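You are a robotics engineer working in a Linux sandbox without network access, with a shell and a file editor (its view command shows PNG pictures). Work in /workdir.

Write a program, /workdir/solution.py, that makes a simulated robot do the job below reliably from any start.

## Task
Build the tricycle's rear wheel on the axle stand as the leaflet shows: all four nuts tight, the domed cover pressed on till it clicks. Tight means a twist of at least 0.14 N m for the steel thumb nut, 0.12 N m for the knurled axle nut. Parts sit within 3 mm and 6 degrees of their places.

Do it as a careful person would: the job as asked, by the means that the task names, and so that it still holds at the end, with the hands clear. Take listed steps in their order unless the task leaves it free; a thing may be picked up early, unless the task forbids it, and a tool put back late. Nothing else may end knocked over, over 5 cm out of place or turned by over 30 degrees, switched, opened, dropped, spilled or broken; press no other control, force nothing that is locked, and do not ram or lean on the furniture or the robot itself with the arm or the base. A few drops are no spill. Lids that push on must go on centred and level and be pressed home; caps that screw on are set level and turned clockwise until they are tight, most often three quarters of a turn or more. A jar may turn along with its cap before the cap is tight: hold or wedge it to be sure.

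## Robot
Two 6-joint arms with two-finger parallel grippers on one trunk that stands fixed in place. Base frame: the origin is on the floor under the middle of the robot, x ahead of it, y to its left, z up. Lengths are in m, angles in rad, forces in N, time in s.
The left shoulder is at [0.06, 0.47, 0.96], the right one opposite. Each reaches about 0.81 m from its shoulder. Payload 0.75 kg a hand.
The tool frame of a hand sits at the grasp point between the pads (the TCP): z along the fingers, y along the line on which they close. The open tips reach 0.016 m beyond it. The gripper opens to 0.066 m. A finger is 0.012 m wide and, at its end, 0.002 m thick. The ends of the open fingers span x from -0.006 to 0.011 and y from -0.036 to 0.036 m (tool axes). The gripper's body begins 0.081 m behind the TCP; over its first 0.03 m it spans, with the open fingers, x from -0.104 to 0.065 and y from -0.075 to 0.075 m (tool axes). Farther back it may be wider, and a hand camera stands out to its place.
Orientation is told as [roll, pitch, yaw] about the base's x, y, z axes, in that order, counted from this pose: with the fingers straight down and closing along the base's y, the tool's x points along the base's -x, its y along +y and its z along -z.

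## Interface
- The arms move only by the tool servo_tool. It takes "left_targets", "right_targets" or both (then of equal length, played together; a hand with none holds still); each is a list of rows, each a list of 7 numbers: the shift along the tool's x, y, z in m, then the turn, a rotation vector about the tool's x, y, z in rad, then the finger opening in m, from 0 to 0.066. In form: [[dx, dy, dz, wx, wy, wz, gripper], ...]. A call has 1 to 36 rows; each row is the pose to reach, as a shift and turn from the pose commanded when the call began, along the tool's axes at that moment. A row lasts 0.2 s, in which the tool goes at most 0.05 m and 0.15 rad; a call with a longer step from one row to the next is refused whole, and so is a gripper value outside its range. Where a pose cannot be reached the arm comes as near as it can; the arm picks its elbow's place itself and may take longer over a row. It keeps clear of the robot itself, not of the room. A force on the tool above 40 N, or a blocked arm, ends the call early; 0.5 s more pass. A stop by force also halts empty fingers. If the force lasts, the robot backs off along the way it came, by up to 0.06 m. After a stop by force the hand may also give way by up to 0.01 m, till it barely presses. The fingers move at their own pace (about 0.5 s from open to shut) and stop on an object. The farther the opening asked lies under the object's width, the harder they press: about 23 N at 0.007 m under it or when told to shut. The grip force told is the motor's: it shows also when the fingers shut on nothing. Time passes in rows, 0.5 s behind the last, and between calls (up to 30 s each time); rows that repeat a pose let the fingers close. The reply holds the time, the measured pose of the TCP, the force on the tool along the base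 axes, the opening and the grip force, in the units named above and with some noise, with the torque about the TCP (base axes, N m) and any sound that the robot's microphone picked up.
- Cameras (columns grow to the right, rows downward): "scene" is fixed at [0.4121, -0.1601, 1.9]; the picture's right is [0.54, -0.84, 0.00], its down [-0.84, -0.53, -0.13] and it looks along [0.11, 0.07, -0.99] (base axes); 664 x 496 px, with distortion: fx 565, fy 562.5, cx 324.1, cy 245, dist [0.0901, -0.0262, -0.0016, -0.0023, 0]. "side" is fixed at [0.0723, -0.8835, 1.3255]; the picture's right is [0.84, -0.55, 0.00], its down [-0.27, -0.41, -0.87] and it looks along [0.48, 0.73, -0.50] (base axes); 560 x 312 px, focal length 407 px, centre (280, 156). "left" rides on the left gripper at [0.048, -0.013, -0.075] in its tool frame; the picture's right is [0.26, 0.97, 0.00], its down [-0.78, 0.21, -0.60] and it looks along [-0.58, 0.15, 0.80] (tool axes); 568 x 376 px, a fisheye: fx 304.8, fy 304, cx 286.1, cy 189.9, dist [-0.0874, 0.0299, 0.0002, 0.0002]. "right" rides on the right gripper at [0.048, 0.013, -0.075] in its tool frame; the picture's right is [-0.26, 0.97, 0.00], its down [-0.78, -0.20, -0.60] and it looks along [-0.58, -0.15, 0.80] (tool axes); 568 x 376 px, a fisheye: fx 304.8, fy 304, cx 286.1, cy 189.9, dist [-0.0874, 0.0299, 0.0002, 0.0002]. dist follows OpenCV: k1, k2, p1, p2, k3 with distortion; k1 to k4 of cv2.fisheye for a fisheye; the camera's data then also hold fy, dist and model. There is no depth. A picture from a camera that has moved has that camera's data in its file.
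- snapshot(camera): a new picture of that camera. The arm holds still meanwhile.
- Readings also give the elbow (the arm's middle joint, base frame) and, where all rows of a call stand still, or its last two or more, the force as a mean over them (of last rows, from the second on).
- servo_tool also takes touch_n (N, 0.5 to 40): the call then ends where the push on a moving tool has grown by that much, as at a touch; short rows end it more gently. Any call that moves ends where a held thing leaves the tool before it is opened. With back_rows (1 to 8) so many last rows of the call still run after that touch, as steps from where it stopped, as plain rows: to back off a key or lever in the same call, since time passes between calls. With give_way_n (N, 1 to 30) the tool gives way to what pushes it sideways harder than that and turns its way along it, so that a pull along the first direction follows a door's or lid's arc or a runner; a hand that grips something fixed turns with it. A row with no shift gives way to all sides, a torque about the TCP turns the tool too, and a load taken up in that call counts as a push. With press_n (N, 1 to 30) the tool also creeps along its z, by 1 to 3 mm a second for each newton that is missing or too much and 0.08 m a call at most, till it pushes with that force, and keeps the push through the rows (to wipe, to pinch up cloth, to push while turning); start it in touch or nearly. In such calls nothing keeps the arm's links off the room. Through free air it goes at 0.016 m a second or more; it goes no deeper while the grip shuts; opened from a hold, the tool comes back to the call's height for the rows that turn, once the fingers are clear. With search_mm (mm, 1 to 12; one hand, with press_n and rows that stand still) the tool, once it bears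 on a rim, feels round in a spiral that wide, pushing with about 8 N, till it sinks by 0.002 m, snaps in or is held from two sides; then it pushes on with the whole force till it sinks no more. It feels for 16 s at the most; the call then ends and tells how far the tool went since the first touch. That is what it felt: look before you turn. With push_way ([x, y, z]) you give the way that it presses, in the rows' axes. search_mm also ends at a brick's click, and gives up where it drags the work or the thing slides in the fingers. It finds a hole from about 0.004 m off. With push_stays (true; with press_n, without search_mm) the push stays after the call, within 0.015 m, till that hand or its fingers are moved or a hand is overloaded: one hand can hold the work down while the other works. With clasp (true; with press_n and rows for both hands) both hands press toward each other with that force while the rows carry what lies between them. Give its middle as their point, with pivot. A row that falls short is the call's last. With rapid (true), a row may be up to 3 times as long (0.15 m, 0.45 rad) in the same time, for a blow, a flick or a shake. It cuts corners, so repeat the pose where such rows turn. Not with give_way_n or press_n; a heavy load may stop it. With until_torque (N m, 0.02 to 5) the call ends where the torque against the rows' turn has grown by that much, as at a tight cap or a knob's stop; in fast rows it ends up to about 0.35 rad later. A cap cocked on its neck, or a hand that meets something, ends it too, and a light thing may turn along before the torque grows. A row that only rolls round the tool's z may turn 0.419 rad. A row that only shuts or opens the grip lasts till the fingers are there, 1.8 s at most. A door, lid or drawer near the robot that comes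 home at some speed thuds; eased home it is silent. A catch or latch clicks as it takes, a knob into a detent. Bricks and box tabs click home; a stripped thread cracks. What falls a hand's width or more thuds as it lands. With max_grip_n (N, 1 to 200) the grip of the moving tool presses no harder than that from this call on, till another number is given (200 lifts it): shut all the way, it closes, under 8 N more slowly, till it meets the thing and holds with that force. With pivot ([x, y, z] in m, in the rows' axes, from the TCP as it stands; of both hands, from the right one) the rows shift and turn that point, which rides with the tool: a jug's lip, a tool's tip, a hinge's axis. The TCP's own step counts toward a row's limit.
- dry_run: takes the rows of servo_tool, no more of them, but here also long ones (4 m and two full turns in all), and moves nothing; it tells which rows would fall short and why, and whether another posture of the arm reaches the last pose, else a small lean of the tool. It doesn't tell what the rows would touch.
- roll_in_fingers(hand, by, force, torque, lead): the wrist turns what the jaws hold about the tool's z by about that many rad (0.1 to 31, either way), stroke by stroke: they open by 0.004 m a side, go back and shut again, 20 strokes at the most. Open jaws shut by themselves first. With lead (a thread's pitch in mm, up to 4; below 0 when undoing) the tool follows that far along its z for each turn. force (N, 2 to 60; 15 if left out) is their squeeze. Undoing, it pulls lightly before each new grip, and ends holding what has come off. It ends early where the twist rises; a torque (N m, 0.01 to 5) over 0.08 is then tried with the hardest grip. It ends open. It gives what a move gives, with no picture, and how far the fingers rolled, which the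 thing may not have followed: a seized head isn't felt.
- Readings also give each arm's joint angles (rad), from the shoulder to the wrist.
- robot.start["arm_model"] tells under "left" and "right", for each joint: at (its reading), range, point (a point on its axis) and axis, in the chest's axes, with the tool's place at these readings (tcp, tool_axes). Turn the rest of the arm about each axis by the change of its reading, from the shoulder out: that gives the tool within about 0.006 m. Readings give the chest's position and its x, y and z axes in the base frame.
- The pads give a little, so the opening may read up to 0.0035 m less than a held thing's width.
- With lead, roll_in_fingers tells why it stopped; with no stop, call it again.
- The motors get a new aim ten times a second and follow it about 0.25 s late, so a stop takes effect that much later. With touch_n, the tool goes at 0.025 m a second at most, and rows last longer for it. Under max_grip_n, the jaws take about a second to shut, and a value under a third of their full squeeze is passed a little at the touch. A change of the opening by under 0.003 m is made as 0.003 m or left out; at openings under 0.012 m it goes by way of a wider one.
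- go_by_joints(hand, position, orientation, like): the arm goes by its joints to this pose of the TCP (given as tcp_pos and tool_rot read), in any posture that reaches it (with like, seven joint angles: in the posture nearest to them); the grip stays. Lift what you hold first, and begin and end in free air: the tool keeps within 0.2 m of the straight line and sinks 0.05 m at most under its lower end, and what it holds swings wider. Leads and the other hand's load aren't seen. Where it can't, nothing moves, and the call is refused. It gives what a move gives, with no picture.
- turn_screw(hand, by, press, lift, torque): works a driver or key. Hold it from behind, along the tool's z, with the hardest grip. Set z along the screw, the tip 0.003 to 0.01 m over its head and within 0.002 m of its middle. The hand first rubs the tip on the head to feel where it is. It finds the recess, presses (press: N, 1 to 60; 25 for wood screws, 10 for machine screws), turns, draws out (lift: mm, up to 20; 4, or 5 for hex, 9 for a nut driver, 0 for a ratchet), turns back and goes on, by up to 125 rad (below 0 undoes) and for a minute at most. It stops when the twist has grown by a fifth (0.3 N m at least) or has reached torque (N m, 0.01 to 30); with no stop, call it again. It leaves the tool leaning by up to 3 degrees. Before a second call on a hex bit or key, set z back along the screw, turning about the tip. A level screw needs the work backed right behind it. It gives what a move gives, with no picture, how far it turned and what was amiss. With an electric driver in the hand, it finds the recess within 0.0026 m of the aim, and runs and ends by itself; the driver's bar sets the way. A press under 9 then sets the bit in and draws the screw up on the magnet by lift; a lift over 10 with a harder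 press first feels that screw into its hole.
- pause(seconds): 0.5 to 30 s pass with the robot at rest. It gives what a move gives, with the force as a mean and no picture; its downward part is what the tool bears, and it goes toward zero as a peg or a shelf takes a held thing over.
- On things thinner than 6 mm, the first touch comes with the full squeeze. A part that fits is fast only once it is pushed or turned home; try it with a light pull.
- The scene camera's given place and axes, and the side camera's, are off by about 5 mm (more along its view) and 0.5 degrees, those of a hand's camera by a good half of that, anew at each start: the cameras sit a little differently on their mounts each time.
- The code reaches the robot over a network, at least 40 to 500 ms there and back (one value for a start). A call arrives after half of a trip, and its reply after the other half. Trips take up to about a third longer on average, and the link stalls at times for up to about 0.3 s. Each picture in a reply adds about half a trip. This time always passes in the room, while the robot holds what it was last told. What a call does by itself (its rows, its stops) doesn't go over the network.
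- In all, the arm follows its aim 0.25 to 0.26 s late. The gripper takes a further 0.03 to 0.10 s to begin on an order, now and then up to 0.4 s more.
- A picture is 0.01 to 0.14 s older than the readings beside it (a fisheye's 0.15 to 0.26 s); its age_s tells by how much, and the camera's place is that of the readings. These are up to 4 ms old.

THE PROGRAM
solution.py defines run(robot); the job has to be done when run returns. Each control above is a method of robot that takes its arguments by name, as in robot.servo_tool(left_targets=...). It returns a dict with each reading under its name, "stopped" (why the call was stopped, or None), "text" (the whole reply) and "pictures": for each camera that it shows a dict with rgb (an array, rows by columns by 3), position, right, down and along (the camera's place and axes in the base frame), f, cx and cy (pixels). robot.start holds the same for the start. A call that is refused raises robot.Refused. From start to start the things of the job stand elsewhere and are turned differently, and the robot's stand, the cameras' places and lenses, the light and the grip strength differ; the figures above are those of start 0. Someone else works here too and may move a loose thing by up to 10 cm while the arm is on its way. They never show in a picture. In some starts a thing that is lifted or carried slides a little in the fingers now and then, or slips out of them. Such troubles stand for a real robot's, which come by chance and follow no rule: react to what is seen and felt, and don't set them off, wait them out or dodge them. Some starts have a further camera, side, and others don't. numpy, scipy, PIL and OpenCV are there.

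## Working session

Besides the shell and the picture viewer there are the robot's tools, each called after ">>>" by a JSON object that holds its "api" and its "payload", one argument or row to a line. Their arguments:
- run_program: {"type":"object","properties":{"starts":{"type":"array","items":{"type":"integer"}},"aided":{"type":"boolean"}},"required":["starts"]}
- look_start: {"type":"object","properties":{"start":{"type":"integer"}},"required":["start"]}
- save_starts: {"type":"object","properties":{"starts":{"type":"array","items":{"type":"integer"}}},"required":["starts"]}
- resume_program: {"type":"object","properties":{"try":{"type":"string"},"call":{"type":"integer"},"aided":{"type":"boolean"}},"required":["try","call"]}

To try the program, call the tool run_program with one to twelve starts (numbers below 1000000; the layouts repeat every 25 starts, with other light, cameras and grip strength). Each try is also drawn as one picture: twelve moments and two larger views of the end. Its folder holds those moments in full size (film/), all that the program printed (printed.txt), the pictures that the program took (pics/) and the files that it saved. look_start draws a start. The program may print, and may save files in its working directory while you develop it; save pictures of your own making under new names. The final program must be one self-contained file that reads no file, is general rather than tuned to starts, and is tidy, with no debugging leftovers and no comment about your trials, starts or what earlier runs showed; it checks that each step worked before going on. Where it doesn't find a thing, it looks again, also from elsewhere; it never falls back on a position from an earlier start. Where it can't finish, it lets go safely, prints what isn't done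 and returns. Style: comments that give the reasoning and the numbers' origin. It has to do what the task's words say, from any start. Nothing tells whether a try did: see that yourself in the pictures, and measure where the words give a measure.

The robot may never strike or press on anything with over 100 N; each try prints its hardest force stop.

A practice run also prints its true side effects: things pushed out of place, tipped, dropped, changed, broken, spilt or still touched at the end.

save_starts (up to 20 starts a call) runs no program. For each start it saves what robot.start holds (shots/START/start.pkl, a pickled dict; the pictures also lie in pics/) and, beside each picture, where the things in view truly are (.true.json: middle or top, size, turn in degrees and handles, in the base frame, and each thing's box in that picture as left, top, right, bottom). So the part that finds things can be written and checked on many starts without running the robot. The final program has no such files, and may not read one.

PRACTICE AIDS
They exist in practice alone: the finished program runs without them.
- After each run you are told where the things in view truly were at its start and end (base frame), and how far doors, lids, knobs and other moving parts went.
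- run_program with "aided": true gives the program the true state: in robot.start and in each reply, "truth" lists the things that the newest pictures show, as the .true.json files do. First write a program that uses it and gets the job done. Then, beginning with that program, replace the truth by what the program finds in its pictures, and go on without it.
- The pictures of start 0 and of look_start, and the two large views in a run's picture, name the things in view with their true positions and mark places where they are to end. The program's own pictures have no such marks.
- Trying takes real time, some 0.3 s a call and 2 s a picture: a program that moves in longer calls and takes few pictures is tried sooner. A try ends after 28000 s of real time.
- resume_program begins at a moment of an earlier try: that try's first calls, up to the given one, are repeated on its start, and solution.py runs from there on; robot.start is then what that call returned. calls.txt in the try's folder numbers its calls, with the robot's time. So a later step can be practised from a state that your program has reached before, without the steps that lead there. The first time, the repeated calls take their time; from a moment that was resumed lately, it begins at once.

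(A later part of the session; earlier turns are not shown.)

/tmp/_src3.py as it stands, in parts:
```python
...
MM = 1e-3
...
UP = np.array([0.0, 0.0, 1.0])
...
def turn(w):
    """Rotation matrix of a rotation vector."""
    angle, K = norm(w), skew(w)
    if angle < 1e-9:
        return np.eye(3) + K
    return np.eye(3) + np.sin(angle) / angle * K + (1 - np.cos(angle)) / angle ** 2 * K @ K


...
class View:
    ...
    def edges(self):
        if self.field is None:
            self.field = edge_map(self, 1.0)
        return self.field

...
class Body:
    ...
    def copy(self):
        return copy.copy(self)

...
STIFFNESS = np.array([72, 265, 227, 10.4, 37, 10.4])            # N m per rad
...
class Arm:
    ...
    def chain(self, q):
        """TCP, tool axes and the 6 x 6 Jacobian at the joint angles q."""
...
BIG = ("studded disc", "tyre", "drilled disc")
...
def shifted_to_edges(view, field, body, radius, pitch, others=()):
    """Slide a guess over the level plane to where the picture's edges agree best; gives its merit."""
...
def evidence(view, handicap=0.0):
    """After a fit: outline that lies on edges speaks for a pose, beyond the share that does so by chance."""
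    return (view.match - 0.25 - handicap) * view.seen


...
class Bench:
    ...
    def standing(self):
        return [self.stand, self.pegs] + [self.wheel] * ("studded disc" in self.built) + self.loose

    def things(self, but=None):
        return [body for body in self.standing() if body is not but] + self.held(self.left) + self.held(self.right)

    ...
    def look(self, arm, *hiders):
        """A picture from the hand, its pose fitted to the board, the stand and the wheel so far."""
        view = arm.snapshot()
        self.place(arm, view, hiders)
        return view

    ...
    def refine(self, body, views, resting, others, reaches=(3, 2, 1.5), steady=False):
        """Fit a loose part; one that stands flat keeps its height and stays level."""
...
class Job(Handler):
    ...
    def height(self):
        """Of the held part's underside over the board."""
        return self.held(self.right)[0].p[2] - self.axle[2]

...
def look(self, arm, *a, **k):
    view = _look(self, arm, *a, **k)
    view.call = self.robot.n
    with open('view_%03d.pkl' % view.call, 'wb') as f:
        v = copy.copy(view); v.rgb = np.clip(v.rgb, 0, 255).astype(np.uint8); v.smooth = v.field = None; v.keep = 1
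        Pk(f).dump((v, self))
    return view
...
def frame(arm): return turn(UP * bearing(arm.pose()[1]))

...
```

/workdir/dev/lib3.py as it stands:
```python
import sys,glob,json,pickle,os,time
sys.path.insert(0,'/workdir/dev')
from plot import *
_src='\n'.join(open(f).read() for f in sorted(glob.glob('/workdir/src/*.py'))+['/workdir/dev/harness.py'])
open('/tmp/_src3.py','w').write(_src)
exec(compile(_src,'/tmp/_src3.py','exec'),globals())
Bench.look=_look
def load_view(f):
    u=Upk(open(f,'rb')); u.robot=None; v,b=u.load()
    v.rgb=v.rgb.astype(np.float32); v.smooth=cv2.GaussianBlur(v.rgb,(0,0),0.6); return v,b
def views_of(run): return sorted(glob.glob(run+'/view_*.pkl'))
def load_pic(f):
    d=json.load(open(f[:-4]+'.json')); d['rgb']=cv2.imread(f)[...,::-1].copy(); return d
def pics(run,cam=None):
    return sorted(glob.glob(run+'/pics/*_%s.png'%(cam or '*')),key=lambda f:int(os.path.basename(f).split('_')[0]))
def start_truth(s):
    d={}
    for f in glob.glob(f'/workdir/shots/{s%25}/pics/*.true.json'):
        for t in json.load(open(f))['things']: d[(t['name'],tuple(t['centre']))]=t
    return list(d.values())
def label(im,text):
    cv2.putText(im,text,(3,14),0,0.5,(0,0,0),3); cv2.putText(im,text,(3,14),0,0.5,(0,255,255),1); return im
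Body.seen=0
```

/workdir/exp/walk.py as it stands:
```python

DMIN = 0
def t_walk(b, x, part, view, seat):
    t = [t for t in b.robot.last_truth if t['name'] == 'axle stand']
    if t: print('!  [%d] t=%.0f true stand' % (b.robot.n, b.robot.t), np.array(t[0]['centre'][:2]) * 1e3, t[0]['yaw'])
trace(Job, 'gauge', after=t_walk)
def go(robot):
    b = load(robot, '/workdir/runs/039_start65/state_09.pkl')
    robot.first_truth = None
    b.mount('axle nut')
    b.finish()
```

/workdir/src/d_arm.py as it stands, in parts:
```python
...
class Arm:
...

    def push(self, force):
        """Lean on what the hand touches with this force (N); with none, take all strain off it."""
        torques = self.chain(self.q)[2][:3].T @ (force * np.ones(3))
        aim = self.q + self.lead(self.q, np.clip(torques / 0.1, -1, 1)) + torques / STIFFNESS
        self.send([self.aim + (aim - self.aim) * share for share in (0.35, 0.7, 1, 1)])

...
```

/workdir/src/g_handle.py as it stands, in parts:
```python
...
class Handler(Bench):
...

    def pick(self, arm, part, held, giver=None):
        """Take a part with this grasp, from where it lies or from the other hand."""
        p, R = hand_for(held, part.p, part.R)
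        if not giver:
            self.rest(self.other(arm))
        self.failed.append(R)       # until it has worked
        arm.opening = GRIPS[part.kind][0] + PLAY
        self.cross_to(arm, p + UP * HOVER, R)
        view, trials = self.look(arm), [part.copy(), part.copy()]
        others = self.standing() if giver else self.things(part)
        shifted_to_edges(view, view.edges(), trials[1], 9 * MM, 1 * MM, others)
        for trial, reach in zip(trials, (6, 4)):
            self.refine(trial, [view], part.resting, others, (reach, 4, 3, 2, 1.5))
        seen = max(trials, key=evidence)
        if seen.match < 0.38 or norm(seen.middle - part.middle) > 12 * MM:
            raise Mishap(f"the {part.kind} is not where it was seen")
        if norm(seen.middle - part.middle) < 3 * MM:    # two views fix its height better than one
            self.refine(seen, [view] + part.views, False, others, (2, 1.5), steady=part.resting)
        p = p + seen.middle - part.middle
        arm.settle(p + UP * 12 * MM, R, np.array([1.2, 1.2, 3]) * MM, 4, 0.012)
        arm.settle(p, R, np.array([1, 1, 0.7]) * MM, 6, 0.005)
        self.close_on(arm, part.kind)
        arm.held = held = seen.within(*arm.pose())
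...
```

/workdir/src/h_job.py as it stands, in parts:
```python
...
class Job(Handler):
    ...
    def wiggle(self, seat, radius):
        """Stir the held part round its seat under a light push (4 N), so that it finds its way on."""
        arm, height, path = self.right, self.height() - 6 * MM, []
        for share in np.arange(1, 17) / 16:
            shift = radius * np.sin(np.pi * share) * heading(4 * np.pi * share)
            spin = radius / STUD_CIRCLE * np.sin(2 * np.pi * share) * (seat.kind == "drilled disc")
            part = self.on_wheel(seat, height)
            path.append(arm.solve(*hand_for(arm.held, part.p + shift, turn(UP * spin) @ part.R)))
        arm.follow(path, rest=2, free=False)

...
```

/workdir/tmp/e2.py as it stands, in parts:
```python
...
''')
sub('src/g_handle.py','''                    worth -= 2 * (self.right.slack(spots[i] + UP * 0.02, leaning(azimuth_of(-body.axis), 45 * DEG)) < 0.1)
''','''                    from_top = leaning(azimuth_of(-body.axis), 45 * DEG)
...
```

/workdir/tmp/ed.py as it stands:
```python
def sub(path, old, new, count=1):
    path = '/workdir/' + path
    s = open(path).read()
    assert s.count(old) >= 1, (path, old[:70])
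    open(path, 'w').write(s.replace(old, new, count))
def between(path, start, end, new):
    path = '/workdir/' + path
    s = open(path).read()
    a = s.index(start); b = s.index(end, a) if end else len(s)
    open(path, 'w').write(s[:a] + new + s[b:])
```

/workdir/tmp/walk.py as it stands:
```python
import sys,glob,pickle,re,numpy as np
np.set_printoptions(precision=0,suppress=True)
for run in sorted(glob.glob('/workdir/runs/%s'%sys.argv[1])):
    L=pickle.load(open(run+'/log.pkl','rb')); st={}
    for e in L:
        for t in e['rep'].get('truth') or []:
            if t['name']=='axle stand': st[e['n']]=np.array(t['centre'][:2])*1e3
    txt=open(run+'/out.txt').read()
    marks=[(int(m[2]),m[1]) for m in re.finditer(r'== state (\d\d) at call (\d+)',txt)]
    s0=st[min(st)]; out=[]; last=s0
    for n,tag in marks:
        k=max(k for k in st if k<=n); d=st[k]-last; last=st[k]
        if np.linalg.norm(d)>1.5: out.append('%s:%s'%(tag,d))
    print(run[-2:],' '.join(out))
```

```bash
cd /workdir; sed -n 160,225p runs/041_start100/out.txt | cut -c1-160; python3 tmp/walk.py '041_*' | tail -15; grep -h "tight after" runs/041_*/out.txt | awk '{printf "%s ", $4}'
```

```text
 [443] put on thumb nut ease 0.73 angle 51
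 [445]   hold m 0.75/0.70 n 110 shift [-0.4  0.   0.1] turn [-0.1 -0.   0. ] w 18.9 est-true [-1.6  1.1 -0.8] z 108.3 tilt 0 yaw -48.0
 [449]   hold m 0.79/0.74 n 111 shift [-0.3  0.1  0.3] turn [ 0.2 -0.8 -0. ] w 18.9 est-true [-1.9  0.6 -0.2] z 71.3 tilt 1 yaw -49.0
 [453]   hold m 0.79/0.77 n 110 shift [-0.3 -0.   0.2] turn [-0.2  0.3 -0. ] w 18.9 est-true [-1.8  1.   0.2] z 67.3 tilt 1 yaw -49.0
 [453]   line_up [-0.4 -0.4 67.5] tilt [-0.2  0.2  0.1]
 [454]   slide_on [-0.4  0.2 58.4] tilt [0.  0.3 0. ]
 [455] stand shifted [-0.3  1.3  0. ] match 0.56/0.47
 [455]   hold m 0.75/0.68 n 111 shift [-0.1 -0.1 -0. ] turn [-0.4 -0.2  0. ] w 18.7 est-true [-3.4  1.6 -0. ] z 58.3 tilt 0 yaw -49.0
 [456]   glide   az 32 -> 17 (17) [ 0.1 -0.9  1.2] Tz 0.08 w 18.7 t 1148.2
 [460]   gauge m 0.72/0.69 n 118 [-0.7 -0.4 58.1] tilt 1.0 est-true [-2.9  1.6 -0.2] z 58.3 tilt 0 yaw -63.0
 [460] screw
 [460] turn wheel from 52 by -44
 [462] stand shifted [-0.5 -1.2  0. ] match 0.57/0.51
      settle 1 [ 0.8 -0.5  1.3] [0.  0.1 0.3]
 [470] stand shifted [2.1 0.8 0. ] match 0.58/0.57
 [470]   now at 10
 [472] stand shifted [-1.7 -0.2  0. ] match 0.59/0.52
      settle 2 [ 1.4 -0.5  1. ] [-0.1 -0.4 -0. ]
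 [484]   glide 0.07  az 76 -> -13 (-13) [0.2 8.  1. ] Tz 0.08 w 18.7 t 1228.2
 [486]   gauge m 0.78/0.75 n 153 [-0.6 -1.1 56.6] tilt 0.7 est-true [-3.9  1.2 -0.7] z 57.3 tilt 0 yaw 157.0
 [487]   glide 0.07  az 76 -> -13 (-13) [-0.2  8.3  0.7] Tz 0.06 w 18.7 t 1238.4
 [491]   glide 0.07  az 76 -> -13 (-13) [-0.6  8.3 -0.4] Tz 0.09 w 18.7 t 1257.2
 [493]   glide 0.07  az 77 -> -13 (-13) [0.5 7.  0.3] Tz 0.10 w 18.7 t 1265.1
 [495]   glide 0.07  az 77 -> -13 (-13) [-0.1  7.5  0.6] Tz 0.10 w 18.7 t 1273.9
 [497]   gauge m 0.77/0.73 n 159 [-1.  -1.  55.8] tilt 0.6 est-true [-3.5  1.5 -0.5] z 56.3 tilt 0 yaw 64.0
 [500]   glide 0.07  az 77 -> -13 (-13) [-0.9  8.  -0.2] Tz 0.09 w 18.7 t 1292.8
 [508]   gauge m 0.72/0.67 n 157 [-1.  -0.7 54.8] tilt 0.8 est-true [-3.9  2.1 -0.5] z 55.3 tilt 0 yaw -26.0
 [519]   gauge m 0.70/0.65 n 158 [-1.1 -1.3 54. ] tilt 0.7 est-true [-3.8  0.9 -0.3] z 54.3 tilt 0 yaw -116.0
 [524]   glide 0.07  az 76 -> -13 (-13) [-0.9  7.1 -0.1] Tz 0.08 w 18.7 t 1397.0
 [526]   glide 0.07  az 77 -> -12 (-13) [ 0.8 12.6  0.9] Tz 0.10 w 18.7 t 1407.3
 [528]   glide 0.07 STOP az 76 -> 63 (-13) [ 1.7 21.5  0.7] Tz -0.06 w 18.7 t 1412.6
 [530]   glide   az 63 -> 77 (77) [-0.6  8.5 -1.1] Tz -0.01 w 25.0 t 1415.8
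      settle 4 [ 2.9  4.  -0.6] [ 0.6 -0.2  0.5]
 [535]   glide 0.2  az 77 -> -13 (-13) [ 1.1  2.4 -1.4] Tz 0.18 w 18.7 t 1428.6
 [537]   glide   az -13 -> 75 (77) [  0.1 -14.2  -2.5] Tz -0.08 w 24.6 t 1434.0
Trying again: the fingers caught on something beside the thumb nut.
== state mishap537 at call 537, t=1434, cpu=73
 [544] find_stand moved [0. 0. 0.]
 [545]   gauge None
 [547]   gauge m 0.76/0.69 n 110 [-1.2 -0.7 53.8] tilt 1.1 est-true [-5.6  2.4  0.5] z 53.3 tilt 0 yaw -99.0
 [547] screw
 [553]   glide 0.07 STOP az 76 -> 39 (-14) [ 0.3 11.4 -0. ] Tz -0.03 w 18.7 t 1468.7
      settle 2 [-0.9  0.9 -1.9] [0.4 0.3 0.2]
 [558]   glide 0.2 STOP az 76 -> -10 (-14) [ 0.  22.7 -1.6] Tz -0.17 w 18.7 t 1482.1
 [561]   glide 0.2  az 76 -> -11 (-14) [-0.4 22.9 -2.2] Tz 0.25 w 18.7 t 1493.7
 [564]   glide 0.14 STOP az 76 -> 52 (-14) [-2.4 17.2 -0.7] Tz -0.03 w 18.7 t 1501.7
 [567] tight after 0.7 turns
 [568]   gauge m 0.71/0.62 n 130 [-1.  -1.1 53.6] tilt 1.4 est-true [-5.4  2.8  0.3] z 53.3 tilt 0 yaw -140.0
== state 07 at call 568, t=1507, cpu=77
   real 73 min
 [571] pick bush left at [-107.9  339.6   -0.1] tilt 0 slant 30 az -80 seat ease 0.00
 [577]   closed 25.0 of 26.0 20.8 moved [ 0.1 -0.  -0. ]
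 [579]   hold m 0.67/0.64 n 149 shift [1.3 1.1 0.7] turn [-0.3  0.6 -0. ] w 25.0 est-true [-2.5 -0.1 -0.2] z 33.3 tilt 0 yaw -21.0
 [579] set down left
 [581]   hold m 0.77/0.67 n 149 shift [ 0.9  0.2 -0.8] turn [ 0.6 -2.7  0. ] w 25.0 est-true [-0.8  1.2 -1.8] z 22.3 tilt 1 yaw 18.0
 [589] pick bush right at [-119.6   96.2   -0.2] tilt 0 slant 35 az 30 seat ease 0.49
 [596]   closed 25.0 of 26.0 20.2 moved [-0.2 -0.5  0.1]
 [598]   hold m 0.68/0.64 n 153 shift [ 1.6 -0.2 -0.1] turn [ 0.2 -2.   0. ] w 25.0 est-true [-2.9  4.4 -2.7] z 30.3 tilt 1 yaw 18.0
 [598] put on bush ease 0.39 
 [600] stand shifted [ 1.4 -0.1  0. ] match 0.60/0.54
 [600]   hold m 0.63/0.55 n 152 shift [-0.1 -0.   0.1] turn [ 0.2 -0.3  0. ] w 25.0 est-true [-2.3  3.9 -1.7] z 106.3 tilt 2 yaw 17.0
 [605]   hold m 0.60/0.57 n 152 shift [-0.1  0.   0.1] turn [-1.  -0.2  0. ] w 25.0 est-true [-1.5  4.1 -1.9] z 101.3 tilt 3 yaw 13.0
 [610]   hold m 0.63/0.59 n 156 shift [-1.2  0.3  0.7] turn [ 1.5  2.7 -0. ] w 25.0 est-true [-2.6  4.1 -0.9] z 96.3 tilt 4 yaw 13.0
      settle 5 [0.7 0.6 2.5] [-0.  -0.2  0.2]
 [616]   hold m 0.64/0.60 n 153 shift [0.3 0.1 0.2] turn [ 0.2 -5.2 -0. ] w 25.0 est-true [-3.1  4.2 -1.1] z 98.3 tilt 2 yaw 14.0
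 [617]   line_up [-0.3 -0.3 95.8] tilt [-0.2  0.1 -0.3]
00 07:[2. 0.] 10:[-1. -2.]
01 05:[2. 1.] 06:[2. 0.] 10:[2. 1.]
04 10:[-5. -3.]
05 07:[2. 0.]
06 
09 06:[4. 0.] 07:[2. 1.]
10 05:[2. 0.] 07:[2. 0.]
13 
14 
17 06:[3. 0.] 07:[3. 1.] 10:[2. 0.]
20 05:[3. 0.] 07:[2. 1.] 10:[ 0. -3.]
24 05:[2. 0.] 07:[2. 1.] 10:[ 0. -2.]
6.5 6.7 0.7 6.4 6.5 6.7 6.7 6.3 6.3 6.5 6.8 6.1 6.7 6.8 6.6 6.4 6.6 6.7 6.7 6.4 6.4 6.6 6.6 6.1 6.7 6.7 6.6 6.0 6.5 6.7 6.7 6.0 6.3 6.5 6.6 6.1 6.3 6.4 6.6 6.2 6.6 6.6 6.6 6.1 
```

```bash
cd /workdir; grep -n -B14 -A14 "would not go on" runs/041_start104/out.txt | cut -c1-190
```

```text
165- [468]   wiggle [ 3.2 -0.1 63. ] tilt [ 0.1 -0.9 -0.1]
166- [470]   wiggle [ 3.6  0.1 62.9] tilt [ 0.1 -1.1  0.2]
167- [471]   slide_on [ 4.  -0.1 62.7] tilt [-0.  -1.2  0.2]
168- [472]   hold m 0.59/0.56 n 83 shift [ 0.   0.  -0.1] turn [-0.1  0.9  0. ] w 18.4 est-true [-1.7  4.4 -0.1] z 61.3 tilt 1 yaw -29.0
169- [474]   hold m 0.60/0.56 n 83 shift [-0.1 -0.   0.1] turn [-0.  -0.2 -0. ] w 18.4 est-true [-2.1  4.5  0.2] z 71.3 tilt 1 yaw -29.0
170- [478]   hold m 0.60/0.55 n 84 shift [ 0. -0. -0.] turn [-0.2 -0.  -0. ] w 18.4 est-true [-1.6  4.   0.9] z 69.3 tilt 2 yaw -29.0
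171- [484]   hold m 0.60/0.57 n 84 shift [-0.1  0.   0.1] turn [ 0.1  0.3 -0. ] w 18.4 est-true [-1.6  4.2  0.2] z 66.3 tilt 1 yaw -28.0
172- [484]   line_up [ 0.7  0.5 67.5] tilt [ 0.1  0.  -0. ]
173- [486]   wiggle [ 4.5 -0.3 62.8] tilt [ 0.  -1.1 -0.1]
174- [488]   wiggle [ 4.  -0.1 62.7] tilt [ 0.2 -1.1  0. ]
175- [489]   slide_on [ 3.9 -0.2 62.6] tilt [ 0. -1.  0.]
176- [490]   hold m 0.59/0.55 n 84 shift [-0.   0.   0.1] turn [ 0.1 -0.2 -0. ] w 18.4 est-true [-1.5  4.8  0.2] z 62.3 tilt 1 yaw -28.0
177- [491] set down right
178- [493]   hold m 0.46/0.41 n 84 shift [-0.1  0.2 -0.1] turn [0.7 0.8 0. ] w 18.4 est-true [-3.   3.2  0. ] z 19.3 tilt 2 yaw -47.0
179:Trying again: the thumb nut would not go on.
180-== state mishap498 at call 498, t=1019, cpu=56
181- [504]   gauge None
182- [506]   gauge None
183- [508]   gauge None
184- [510] pick thumb nut right at [  61.1 -166.     0. ] tilt 0 slant 0 az -0 seat ease 1.00
185- [516]   closed 18.4 of 19.8 33.4 moved [-0.5  0.1 -0. ]
186- [518]   hold m 0.54/0.41 n 83 shift [-0.3 -0.4 -0.4] turn [-0.6  0.6  0. ] w 18.4 est-true [-1.1  3.  -0.5] z 32.3 tilt 0 yaw -47.0
187- [518] put on thumb nut ease 1.00 angle 51
188- [520]   hold m 0.63/0.56 n 81 shift [-0.4 -0.   1.1] turn [ 0.4 -0.3  0. ] w 18.4 est-true [-1.4  4.4 -0.2] z 108.3 tilt 1 yaw -28.0
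189- [523]   hold m 0.57/0.48 n 82 shift [-0.1 -0.1 -0.2] turn [-0.3  1.  -0. ] w 18.4 est-true [-0.6  3.3  0.2] z 70.3 tilt 0 yaw -27.0
190- [527]   hold m 0.58/0.51 n 81 shift [-0.1 -0.3  0.3] turn [-2.2 -0.7  0. ] w 18.4 est-true [-1.3  3.5  0. ] z 66.3 tilt 1 yaw -27.0
191- [527]   line_up [-0.5 -0.9 66.3] tilt [-2.3 -0.6 -0.3]
192- [528]   slide_on [ 1.7 -2.8 57.4] tilt [-0.3 -0.3 -0.3]
193- [529]   hold m 0.62/0.58 n 81 shift [-0.1  0.4 -0.1] turn [ 2.4 -1.1  0. ] w 18.4 est-true [-1.6  3.8 -0.3] z 56.3 tilt 2 yaw -27.0
```

```bash
cd /workdir; sed -n 140,166p runs/041_start104/out.txt | cut -c1-190; sed -n 193,203p runs/041_start104/out.txt | cut -c1-190; ls runs/041_start104/view_4[4-9]* | xargs -n1 basename | tr '\n' ' '; cat tmp/vw.py tmp/vz.py
```

```text
 [420]   glide 0.14 STOP az 71 -> 52 (-19) [-1.4 12.9  1.2] Tz -0.05 w 18.4 t 895.9
 [423] tight after 6.5 turns
 [424]   gauge m 0.65/0.61 n 98 [-1.2 -1.3 55.1] tilt 0.5 est-true [-1.8  0.3  1.8] z 53.3 tilt 0 yaw -21.0
== state 06 at call 424, t=900, cpu=50
   real 41 min
 [424] turn wheel from -10 by -60
 [429]   closed 18.4 of 19.8 32.7 moved [-0.  -0.1 -0.2]
 [430]   glide   az 28 -> -34 (-35) [0.2 1.3 0.1] Tz 0.11 w 18.4 t 912.5
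 [434]   now at -71
 [436] pick thumb nut right at [ -70.  -137.9    0. ] tilt 0 slant 0 az 10 seat ease 1.00
 [444]   closed 18.4 of 19.8 33.3 moved [-0.3  1.3  0. ]
 [446]   hold m 0.51/0.43 n 83 shift [ 0.1 -0.4 -0.2] turn [ 0.   0.4 -0. ] w 18.4 est-true [-2.5  1.6  0.4] z 31.3 tilt 0 yaw -39.0
 [446] put on thumb nut ease 1.00 angle 49
 [448] stand shifted [-0.5  1.7  0. ] match 0.70/0.67
 [448]   hold m 0.54/0.51 n 82 shift [ 0.  -0.  -0.1] turn [-0.4  0.1 -0. ] w 18.4 est-true [-1.3  3.9 -0.8] z 106.3 tilt 0 yaw -33.0
 [452]   hold m 0.55/0.46 n 80 shift [-0.5 -0.   0.9] turn [ 1.1 -1.7 -0. ] w 18.4 est-true [-1.8  3.4 -0. ] z 72.3 tilt 1 yaw -31.0
 [455]   hold m 0.58/0.53 n 82 shift [-0.2  0.   0.6] turn [ 0.3 -0.2 -0. ] w 18.4 est-true [-1.8  3.5  0.3] z 66.3 tilt 1 yaw -32.0
 [455]   line_up [-0.1  0.3 66.6] tilt [ 0.3 -0.2  0.2]
 [457]   wiggle [ 3.5 -0.4 62.4] tilt [-0.1 -1.1  0.1]
 [459]   wiggle [ 3.5 -0.  62.2] tilt [ 0.1 -1.   0.2]
 [460]   slide_on [ 4.  -0.2 61.9] tilt [ 0.1 -1.2 -0.2]
 [461]   hold m 0.60/0.55 n 84 shift [-0.4  0.1  0.5] turn [0.1 2.3 0. ] w 18.4 est-true [-2.4  3.1  1. ] z 61.3 tilt 3 yaw -31.0
 [463]   hold m 0.60/0.56 n 84 shift [-0.1  0.   0.1] turn [ 0.1 -0.1 -0. ] w 18.4 est-true [-2.2  4.   0.6] z 66.3 tilt 3 yaw -31.0
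 [465]   hold m 0.61/0.56 n 84 shift [ 0.1 -0.  -0.2] turn [ 0.1  0.1 -0. ] w 18.4 est-true [-2.   3.8  0.3] z 68.3 tilt 1 yaw -30.0
 [465]   line_up [ 0.2  0.4 69.6] tilt [ 0.2 -0.1 -0.2]
 [468]   wiggle [ 3.2 -0.1 63. ] tilt [ 0.1 -0.9 -0.1]
 [470]   wiggle [ 3.6  0.1 62.9] tilt [ 0.1 -1.1  0.2]
 [529]   hold m 0.62/0.58 n 81 shift [-0.1  0.4 -0.1] turn [ 2.4 -1.1  0. ] w 18.4 est-true [-1.6  3.8 -0.3] z 56.3 tilt 2 yaw -27.0
 [530]   glide   az 20 -> 5 (5) [ 1.1 -0.6  2. ] Tz 0.03 w 18.4 t 1059.3
 [534]   gauge m 0.76/0.66 n 85 [-2.2 -0.  59.2] tilt 0.9 est-true [-1.5  4.5  0.9] z 58.3 tilt 0 yaw -42.0
 [534] screw
 [534] turn wheel from 60 by -52
 [545] stand shifted [-0.4 -1.1  0. ] match 0.70/0.69
 [545]   now at 10
 [560]   gauge m 0.66/0.59 n 128 [-1.3  0.5 57. ] tilt 0.5 est-true [-0.7  4.5 -0.3] z 57.3 tilt 0 yaw 176.0
 [572]   gauge m 0.69/0.61 n 128 [-1.4  0.9 56.4] tilt 0.4 est-true [-1.   4.1  0.1] z 56.3 tilt 0 yaw 86.0
 [583]   gauge m 0.67/0.63 n 126 [-1.8  0.4 55.7] tilt 0.3 est-true [-0.9  4.   0.4] z 55.3 tilt 0 yaw -3.0
 [595]   gauge m 0.71/0.66 n 129 [-1.8  1.  54.2] tilt 0.2 est-true [-0.8  4.6 -0.1] z 54.3 tilt 0 yaw -93.0
view_446.pkl view_448.pkl view_452.pkl view_455.pkl view_461.pkl view_463.pkl view_465.pkl view_472.pkl view_474.pkl view_478.pkl view_484.pkl view_490.pkl view_493.pkl import sys; sys.path.insert(0,'/workdir/dev')
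from lib3 import *
run=glob.glob('/workdir/runs/0%s'%sys.argv[1].replace('/','_start'))[0]
ims=[]
for n in sys.argv[2:]:
    raw=n.endswith('r'); n=n.rstrip('r')
    v,b=load_view(run+'/view_%03d.pkl'%int(n))
    ims.append(label(show(v,[] if raw else [b.board]+b.things(),None,1),'%s m%.2f'%(n,v.match)))
    print(n,'stand',(b.axle-b.board.p)@b.board.R*1e3,'placed',v.placed,[(x.kind,np.round((x.p-b.axle)*1e3),round(x.tilt/DEG)) for x in b.loose if norm(x.p-v.p)<0.2])
while len(ims)%2 and len(ims)>1: ims.append(0*ims[0])
cv2.imwrite('/workdir/tmp/p.png',np.vstack([np.hstack(ims[i:i+2]) for i in range(0,len(ims),2)]))
import sys; sys.path.insert(0,'/workdir/dev')
from lib3 import *
run=glob.glob('/workdir/runs/0%s'%sys.argv[1].replace('/','_start'))[0]
ims=[]
for n in sys.argv[2:]:
    raw=n.endswith('r'); n=n.rstrip('r')
    v,b=load_view(run+'/view_%03d.pkl'%int(n))
    p,R=b.right.hand_in(v); c=v.project(p+R@PINCH)
    im=show(v,[] if raw else b.things(),None,2.5,(c[0]-80,c[1]-90,c[0]+80,c[1]+60))
    ims.append(label(cv2.resize(im,(400,375)),'%s m%.2f'%(n,v.match)))
while len(ims)%3: ims.append(0*ims[0])
cv2.imwrite('/workdir/tmp/p.png',np.vstack([np.hstack(ims[i:i+3]) for i in range(0,len(ims),3)]))
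```

```bash
cd /workdir; python3 tmp/vz.py 41/104 448 455 461 455r 461r 527
```

```text
(no output)
```

View /workdir/tmp/p.png

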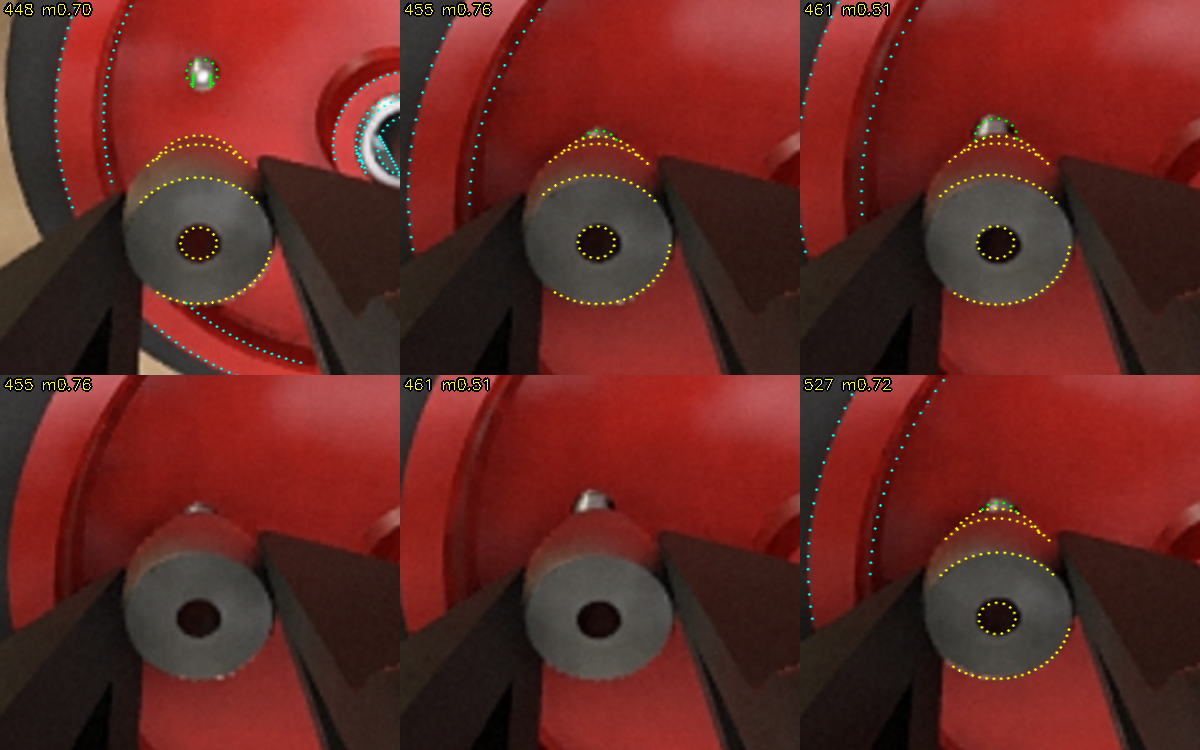

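```bash
cd /workdir; for d in runs/039_* runs/041_*; do awk -v d=${d#runs/} '/put on/{k=$4" "$5} /wiggle|slide_on/{ if ($2=="wiggle") {w=1; s=s" | "$0} else if (w) {print d, k, s, " => ", $0; w=0; s=""} }' $d/out.txt; done | sed 's/tilt \[[^]]*\]//g; s/  */ /g' | cut -c1-200
cat > tmp/cmp.py <<'E'
import sys; sys.path.insert(0,'/workdir/dev')
from lib3 import *
for run,n in (('041_start104',455),('041_start104',527),('041_start100',453)):
    v,b=load_view('/workdir/runs/%s/view_%03d.pkl'%(run,n)); a=b.right
    J=a.chain(a.q)[2][:3]; C=J@np.diag(1/STIFFNESS)@J.T; F=frame(a)
    print(run,n,(F.T@C@F)*1e3)
E
python3 tmp/cmp.py
```

```text
039_start53 collar ease | [59] wiggle [ 2.8 -0.4 95.5] | [61] wiggle [ 1. 0.4 94.6] => [62] slide_on [ 1.5 0.1 94.2] 
039_start53 studded disc | [108] wiggle [ 0.5 0.3 85.3] | [112] wiggle [ 0.9 1.5 69.5] => [113] slide_on [ 1.6 1.6 69. ] 
039_start53 thumb nut | [478] wiggle [ 2.1 0.4 63.4] | [480] wiggle [ 0.6 -0.3 60.4] => [481] slide_on [ 1.9 -0.3 60.3] 
039_start58 bush ease | [699] wiggle [ 1.7 -0. 58.1] => [699] slide_on [ 1.7 -0. 58.1] 
039_start63 studded disc | [101] wiggle [ 0.4 -0.7 75.1] => [106] slide_on [ 0. -0.4 37.1] 
039_start63 tyre ease | [155] wiggle [ 4.4 -0.6 42.6] | [157] wiggle [ 3.2 -0.4 41.9] => [158] slide_on [ 3.3 -0.4 41.9] 
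039_start63 tyre ease | [178] wiggle [ 2. 0.2 43. ] | [180] wiggle [ 2.9 0.3 42.5] => [181] slide_on [ 2.7 0.2 42.4] 
039_start63 tyre ease | [191] wiggle [ 1. -0.1 42.3] | [193] wiggle [ 1.7 -0.2 41.5] => [194] slide_on [ 1.6 -0.1 41.6] 
039_start63 thumb nut | [295] wiggle [ 1.9 -2. 57.4] => [295] slide_on [ 1.9 -2. 57.4] 
039_start63 thumb nut | [579] wiggle [-0. -2.7 61.4] | [581] wiggle [-0.7 -3. 60.8] => [582] slide_on [-1.7 -3.1 59.6] 
039_start64 collar ease | [58] wiggle [-0.5 0.5 73.6] => [64] slide_on [-0. 0.4 24.9] 
039_start65 drilled disc | [169] wiggle [ 0.6 0.8 50.6] => [169] slide_on [ 0.6 0.8 50.6] 
039_start65 thumb nut | [195] wiggle [ 0.8 -1.4 58.2] => [195] slide_on [ 0.8 -1.4 58.2] 
039_start65 thumb nut | [457] wiggle [ 0.9 -1.3 58.2] => [457] slide_on [ 0.9 -1.3 58.2] 
039_start69 collar ease | [57] wiggle [-0. 0.2 75.6] => [63] slide_on [-0.3 0.1 24.7] 
039_start69 studded disc | [90] wiggle [ 0.3 0.7 73.2] | [92] wiggle [ 0.6 0.4 69.8] => [93] slide_on [ 0.7 0.5 69.2] 
039_start69 tyre ease | [134] wiggle [ 2. -0.7 39. ] => [134] slide_on [ 2. -0.7 39. ] 
039_start69 drilled disc | [161] wiggle [ 1.3 -0.1 66.5] | [163] wiggle [ 0. -0. 58.8] => [165] slide_on [ 0.5 0.2 51.1] 
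039_start69 thumb nut | [192] wiggle [ 0. -0.8 56.8] => [192] slide_on [ 0. -0.8 56.8] 
039_start69 bush ease | [552] wiggle [ 1.9 0.1 57.7] => [552] slide_on [ 1.9 0.1 57.7] 
039_start71 collar ease | [54] wiggle [ 0.9 0.5 90.7] | [57] wiggle [-0.2 0.3 75.6] => [63] slide_on [ 0.1 -0. 24.9] 
039_start71 tyre ease | [147] wiggle [ 0.8 -1.1 39.4] => [147] slide_on [ 0.8 -1.1 39.4] 
039_start71 thumb nut | [206] wiggle [ 1.2 -1.3 58.5] => [206] slide_on [ 1.2 -1.3 58.5] 
039_start71 washer ease | [626] wiggle [ 1.5 -0.2 76.3] => [626] slide_on [ 1.5 -0.2 76.3] 
039_start73 collar ease | [57] wiggle [ 1.1 0.8 91.7] | [60] wiggle [ 0.4 0.6 82.3] => [61] slide_on [ 0.9 0.4 82. ] 
039_start73 studded disc | [91] wiggle [ 1.2 -0. 76. ] | [93] wiggle [ 1. -0.2 70.2] => [94] slide_on [ 1.3 -0.1 69.7] 
039_start73 drilled disc | [189] wiggle [ 0.6 1.2 67.8] | [191] wiggle [ 0.3 0.8 62.6] => [192] slide_on [ 0.3 0.6 58.1] 
039_start73 thumb nut | [343] wiggle [ 0.6 -0.8 58.2] => [343] slide_on [ 0.6 -0.8 58.2] 
039_start73 axle nut | [699] wiggle [ 1.3 -0.2 88.4] => [699] slide_on [ 1.3 -0.2 88.4] 
039_start86 thumb nut | [219] wiggle [ 1. -2.7 58.3] => [219] slide_on [ 1. -2.7 58.3] 
039_start93 collar ease | [129] wiggle [ 1. -0.9 80.7] | [131] wiggle [ 0.3 0.2 72.9] => [137] slide_on [ 0.6 -0.3 24.7] 
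039_start93 thumb nut | [257] wiggle [ 2.5 0.5 63. ] | [259] wiggle [ 0.4 1.1 58.6] => [259] slide_on [ 0.4 1.1 58.6] 
039_start93 thumb nut | [497] wiggle [ 2.8 -1.1 61.5] | [499] wiggle [ 2.9 -0.5 60.5] => [500] slide_on [ 2.5 -0.5 60.3] 
039_start93 axle nut | [779] wiggle [ 1.7 0. 89.7] => [779] slide_on [ 1.7 0. 89.7] 
041_start100 drilled disc | [188] wiggle [ 0.2 -0.2 61.4] | [190] wiggle [ 0.6 0.3 51. ] => [190] slide_on [ 0.6 0.3 51. ] 
041_start100 thumb nut | [214] wiggle [ 0.3 1.2 57.5] => [214] slide_on [ 0.3 1.2 57.5] 
041_start101 collar ease | [58] wiggle [-0.5 -0.1 75.7] => [63] slide_on [ 0.2 -0.1 25. ] 
041_start101 drilled disc | [182] wiggle [ 0.9 -0.5 60.6] => [184] slide_on [ 2. -0.1 50.9] 
041_start104 tyre ease | [139] wiggle [ 2. 0.2 41.9] | [141] wiggle [ 2.1 0.1 41.1] => [142] slide_on [ 2.2 0.2 40.7] 
041_start104 thumb nut | [457] wiggle [ 3.5 -0.4 62.4] | [459] wiggle [ 3.5 -0. 62.2] => [460] slide_on [ 4. -0.2 61.9] 
041_start104 thumb nut | [468] wiggle [ 3.2 -0.1 63. ] | [470] wiggle [ 3.6 0.1 62.9] => [471] slide_on [ 4. -0.1 62.7] 
041_start104 thumb nut | [486] wiggle [ 4.5 -0.3 62.8] | [488] wiggle [ 4. -0.1 62.7] => [489] slide_on [ 3.9 -0.2 62.6] 
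041_start105 collar ease | [58] wiggle [ 2.1 0.3 78.6] => [64] slide_on [ 0.9 0.4 24.4] 
041_start105 drilled disc | [180] wiggle [-0.1 0. 58.5] => [181] slide_on [ 0.5 0.1 50.1] 
041_start105 bush ease | [591] wiggle [ 2.3 -0.1 76.9] | [594] wiggle [ 2. -0.1 60.1] => [595] slide_on [ 2.1 0.1 57.8] 
041_start106 tyre ease | [136] wiggle [ 0.3 0.2 39.9] => [136] slide_on [ 0.3 0.2 39.9] 
041_start106 thumb nut | [427] wiggle [ 1. -1. 57.8] => [427] slide_on [ 1. -1. 57.8] 
041_start106 cover ease | [749] wiggle [ 1.1 0.2 82.7] => [749] slide_on [ 1.1 0.2 82.7] 
041_start109 studded disc | [86] wiggle [ 1.3 1.2 67.6] | [88] wiggle [ 1.7 1.4 66.7] => [89] slide_on [ 1.9 1.4 66. ] 
041_start109 tyre ease | [137] wiggle [ 2.2 -0.8 42.8] => [138] slide_on [ 1.4 -1.4 39.2] 
041_start109 thumb nut | [329] wiggle [ 2.9 -0.1 63.6] | [331] wiggle [ 2.8 0.4 62.5] => [332] slide_on [ 3.7 -0.2 62.2] 
041_start109 washer ease | [671] wiggle [ 1.2 0.2 76.6] => [671] slide_on [ 1.2 0.2 76.6] 
041_start110 collar ease | [63] wiggle [ 0.1 0.2 74.4] | [65] wiggle [ 0.1 0.1 63.5] => [66] slide_on [ 0.4 0.1 57.9] 
041_start110 studded disc | [93] wiggle [ 1.3 0.2 71.1] | [95] wiggle [ 1.4 0.4 70.4] => [96] slide_on [ 1.6 0.1 69.7] 
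041_start113 collar ease | [55] wiggle [ 1.3 0.1 79.9] | [57] wiggle [ 0.5 0.2 73.8] => [58] slide_on [ 0.4 0.2 68.9] 
041_start113 studded disc | [87] wiggle [ 1.1 0.5 73.4] | [90] wiggle [ 0.2 0.2 54.6] => [92] slide_on [ 0.2 0.3 36.5] 
041_start113 thumb nut | [331] wiggle [ 1.1 -0.6 57.7] => [331] slide_on [ 1.1 -0.6 57.7] 
041_start113 bush ease | [627] wiggle [ 1.4 -0.3 74.4] => [629] slide_on [ 1.4 -0.2 57.8] 
041_start117 collar ease | [57] wiggle [-0. 0.3 78.6] => [63] slide_on [-0. 0. 25.1] 
041_start117 studded disc | [88] wiggle [ 0.6 0.6 69.7] | [90] wiggle [ 0.9 0.6 69. ] => [91] slide_on [ 1. 0.4 68.3] 
041_start117 tyre ease | [142] wiggle [-0. -1.6 39.2] => [142] slide_on [-0. -1.6 39.2] 
041_start117 thumb nut | [197] wiggle [ 1.9 0.9 62. ] | [199] wiggle [ 1.9 1.3 57.4] => [199] slide_on [ 1.9 1.3 57.4] 
041_start117 thumb nut | [457] wiggle [ 3.1 -0.9 63.4] | [459] wiggle [-1.1 0.9 57.9] => [459] slide_on [-1.1 0.9 57.9] 
041_start117 axle nut | [676] wiggle [ 1.1 -0.1 89.1] => [676] slide_on [ 1.1 -0.1 89.1] 
041_start120 studded disc | [102] wiggle [ 1.2 0.4 74.9] | [104] wiggle [ 1.5 0.9 72. ] => [105] slide_on [ 1.6 0.5 71.6] 
041_start120 drilled disc | [185] wiggle [ 0.1 -0.1 59.9] => [186] slide_on [-0. 0.4 51.4] 
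041_start120 thumb nut | [471] wiggle [-0.1 -0.1 57.6] => [471] slide_on [-0.1 -0.1 57.6] 
041_start120 bush ease | [603] wiggle [ 2.3 -0. 74. ] | [605] wiggle [ 1.8 -0.3 63.6] => [606] slide_on [ 2. -0.2 58.4] 
041_start120 axle nut | [679] wiggle [ 1.5 -0.2 92.5] | [681] wiggle [-0.3 -0.2 89.5] => [681] slide_on [-0.3 -0.2 89.5] 
041_start124 collar ease | [54] wiggle [ 1.7 -0.1 80.8] | [56] wiggle [ 0.6 0. 75.9] => [61] slide_on [-0.2 0.4 24.4] 
041_start124 drilled disc | [168] wiggle [ 0.8 -0.5 51.9] => [169] slide_on [ 1.1 -0.3 49.9] 
041_start104 455 [[ 1.7 -0.4  0.6]
 [-0.4  5.9  0. ]
 [ 0.6  0.   1.1]]
041_start104 527 [[ 1.7 -0.2  0.6]
 [-0.2  5.8  0. ]
 [ 0.6  0.   1.1]]
041_start100 453 [[ 1.2  0.3  1.2]
 [ 0.3  8.1 -0. ]
 [ 1.2 -0.   2.5]]
```

```bash
cd /workdir/tmp; cat ed.py; cat > e50.py <<'E'
from ed import *
sub('g_handle', '''    def pick(self, arm, part, held, giver=None):
''', '''    def seen_again(self, view, part, others):
        """The part as a close view shows it. A big outline also tells of an error in the hand's height."""
        trials = []
        for reach, up in [(0, 0), (9, 0)] + [(9, up) for up in (-6, -3, 3, 6)] * (part.kind in BIG):
            trial = part.copy()
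            trial.p = part.p + UP * up * MM
            shifted_to_edges(view, view.edges(), trial, reach * MM, 1 * MM, others)
            self.refine(trial, [view], part.resting and not up, others, (4 if reach else 6, 4, 3, 2, 1.5), part.resting)
            trials.append((evidence(trial, abs(up) / 100), trial))
        return max(trials, key=lambda trial: trial[0])[1]

    def pick(self, arm, part, held, giver=None):
''')
between('g_handle', '''        view, trials = self.look(arm), [part.copy(), part.copy()]
''', '''        if seen.match < 0.38''', '''        view = self.look(arm)
        others = self.standing() if giver else self.things(part)
        seen = self.seen_again(view, part, others)
''')
sub('d_arm', '''    def push(self, force):
        """Lean on what the hand touches with this force (N); with none, take all strain off it."""
        torques = self.chain(self.q)[2][:3].T @ (force * np.ones(3))
''', '''    def torques(self, force):
        return self.chain(self.q)[2][:3].T @ (force * np.ones(3))

    def dip(self, depth):
        """The change of joint aims that lies `depth` lower and, if the hand is held up, pushes straight down."""
        bend = self.torques(-UP) / STIFFNESS
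        return bend * depth / (bend @ self.torques(-UP))

    def push(self, force):
        """Lean on what the hand touches with this force (N); with none, take all strain off it."""
        torques = self.torques(force)
''')
sub('h_job', '''        arm, height, path = self.right, self.height() - 6 * MM, []
''', '''        arm, height, path = self.right, self.height(), []
''')
sub('h_job', '''turn(UP * spin) @ part.R)))
''', '''turn(UP * spin) @ part.R)) + arm.dip(6 * MM))
''')
E
python3 e50.py; cd ..; git diff 2>/dev/null; diff -r old/src_r3 src
```

```text
def sub(path, old, new, count=1):
    path = '/workdir/' + path
    s = open(path).read()
    assert s.count(old) >= 1, (path, old[:70])
    open(path, 'w').write(s.replace(old, new, count))
def between(path, start, end, new):
    path = '/workdir/' + path
    s = open(path).read()
    a = s.index(start); b = s.index(end, a) if end else len(s)
    open(path, 'w').write(s[:a] + new + s[b:])Traceback (most recent call last):
  File "/workdir/tmp/e50.py", line 2, in <module>
    sub('g_handle', '''    def pick(self, arm, part, held, giver=None):
    ~~~^^^^^^^^^^^^^^^^^^^^^^^^^^^^^^^^^^^^^^^^^^^^^^^^^^^^^^^^^^^^^^^^
    ''', '''    def seen_again(self, view, part, others):
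    ^^^^^^^^^^^^^^^^^^^^^^^^^^^^^^^^^^^^^^^^^^^^^^^^^^^^^
    ...<10 lines>...
        def pick(self, arm, part, held, giver=None):
        ^^^^^^^^^^^^^^^^^^^^^^^^^^^^^^^^^^^^^^^^^^^^
    ''')
    ^^^^
  File "/workdir/tmp/ed.py", line 3, in sub
    s = open(path).read()
        ~~~~^^^^^^
FileNotFoundError: [Errno 2] No such file or directory: '/workdir/g_handle'
```

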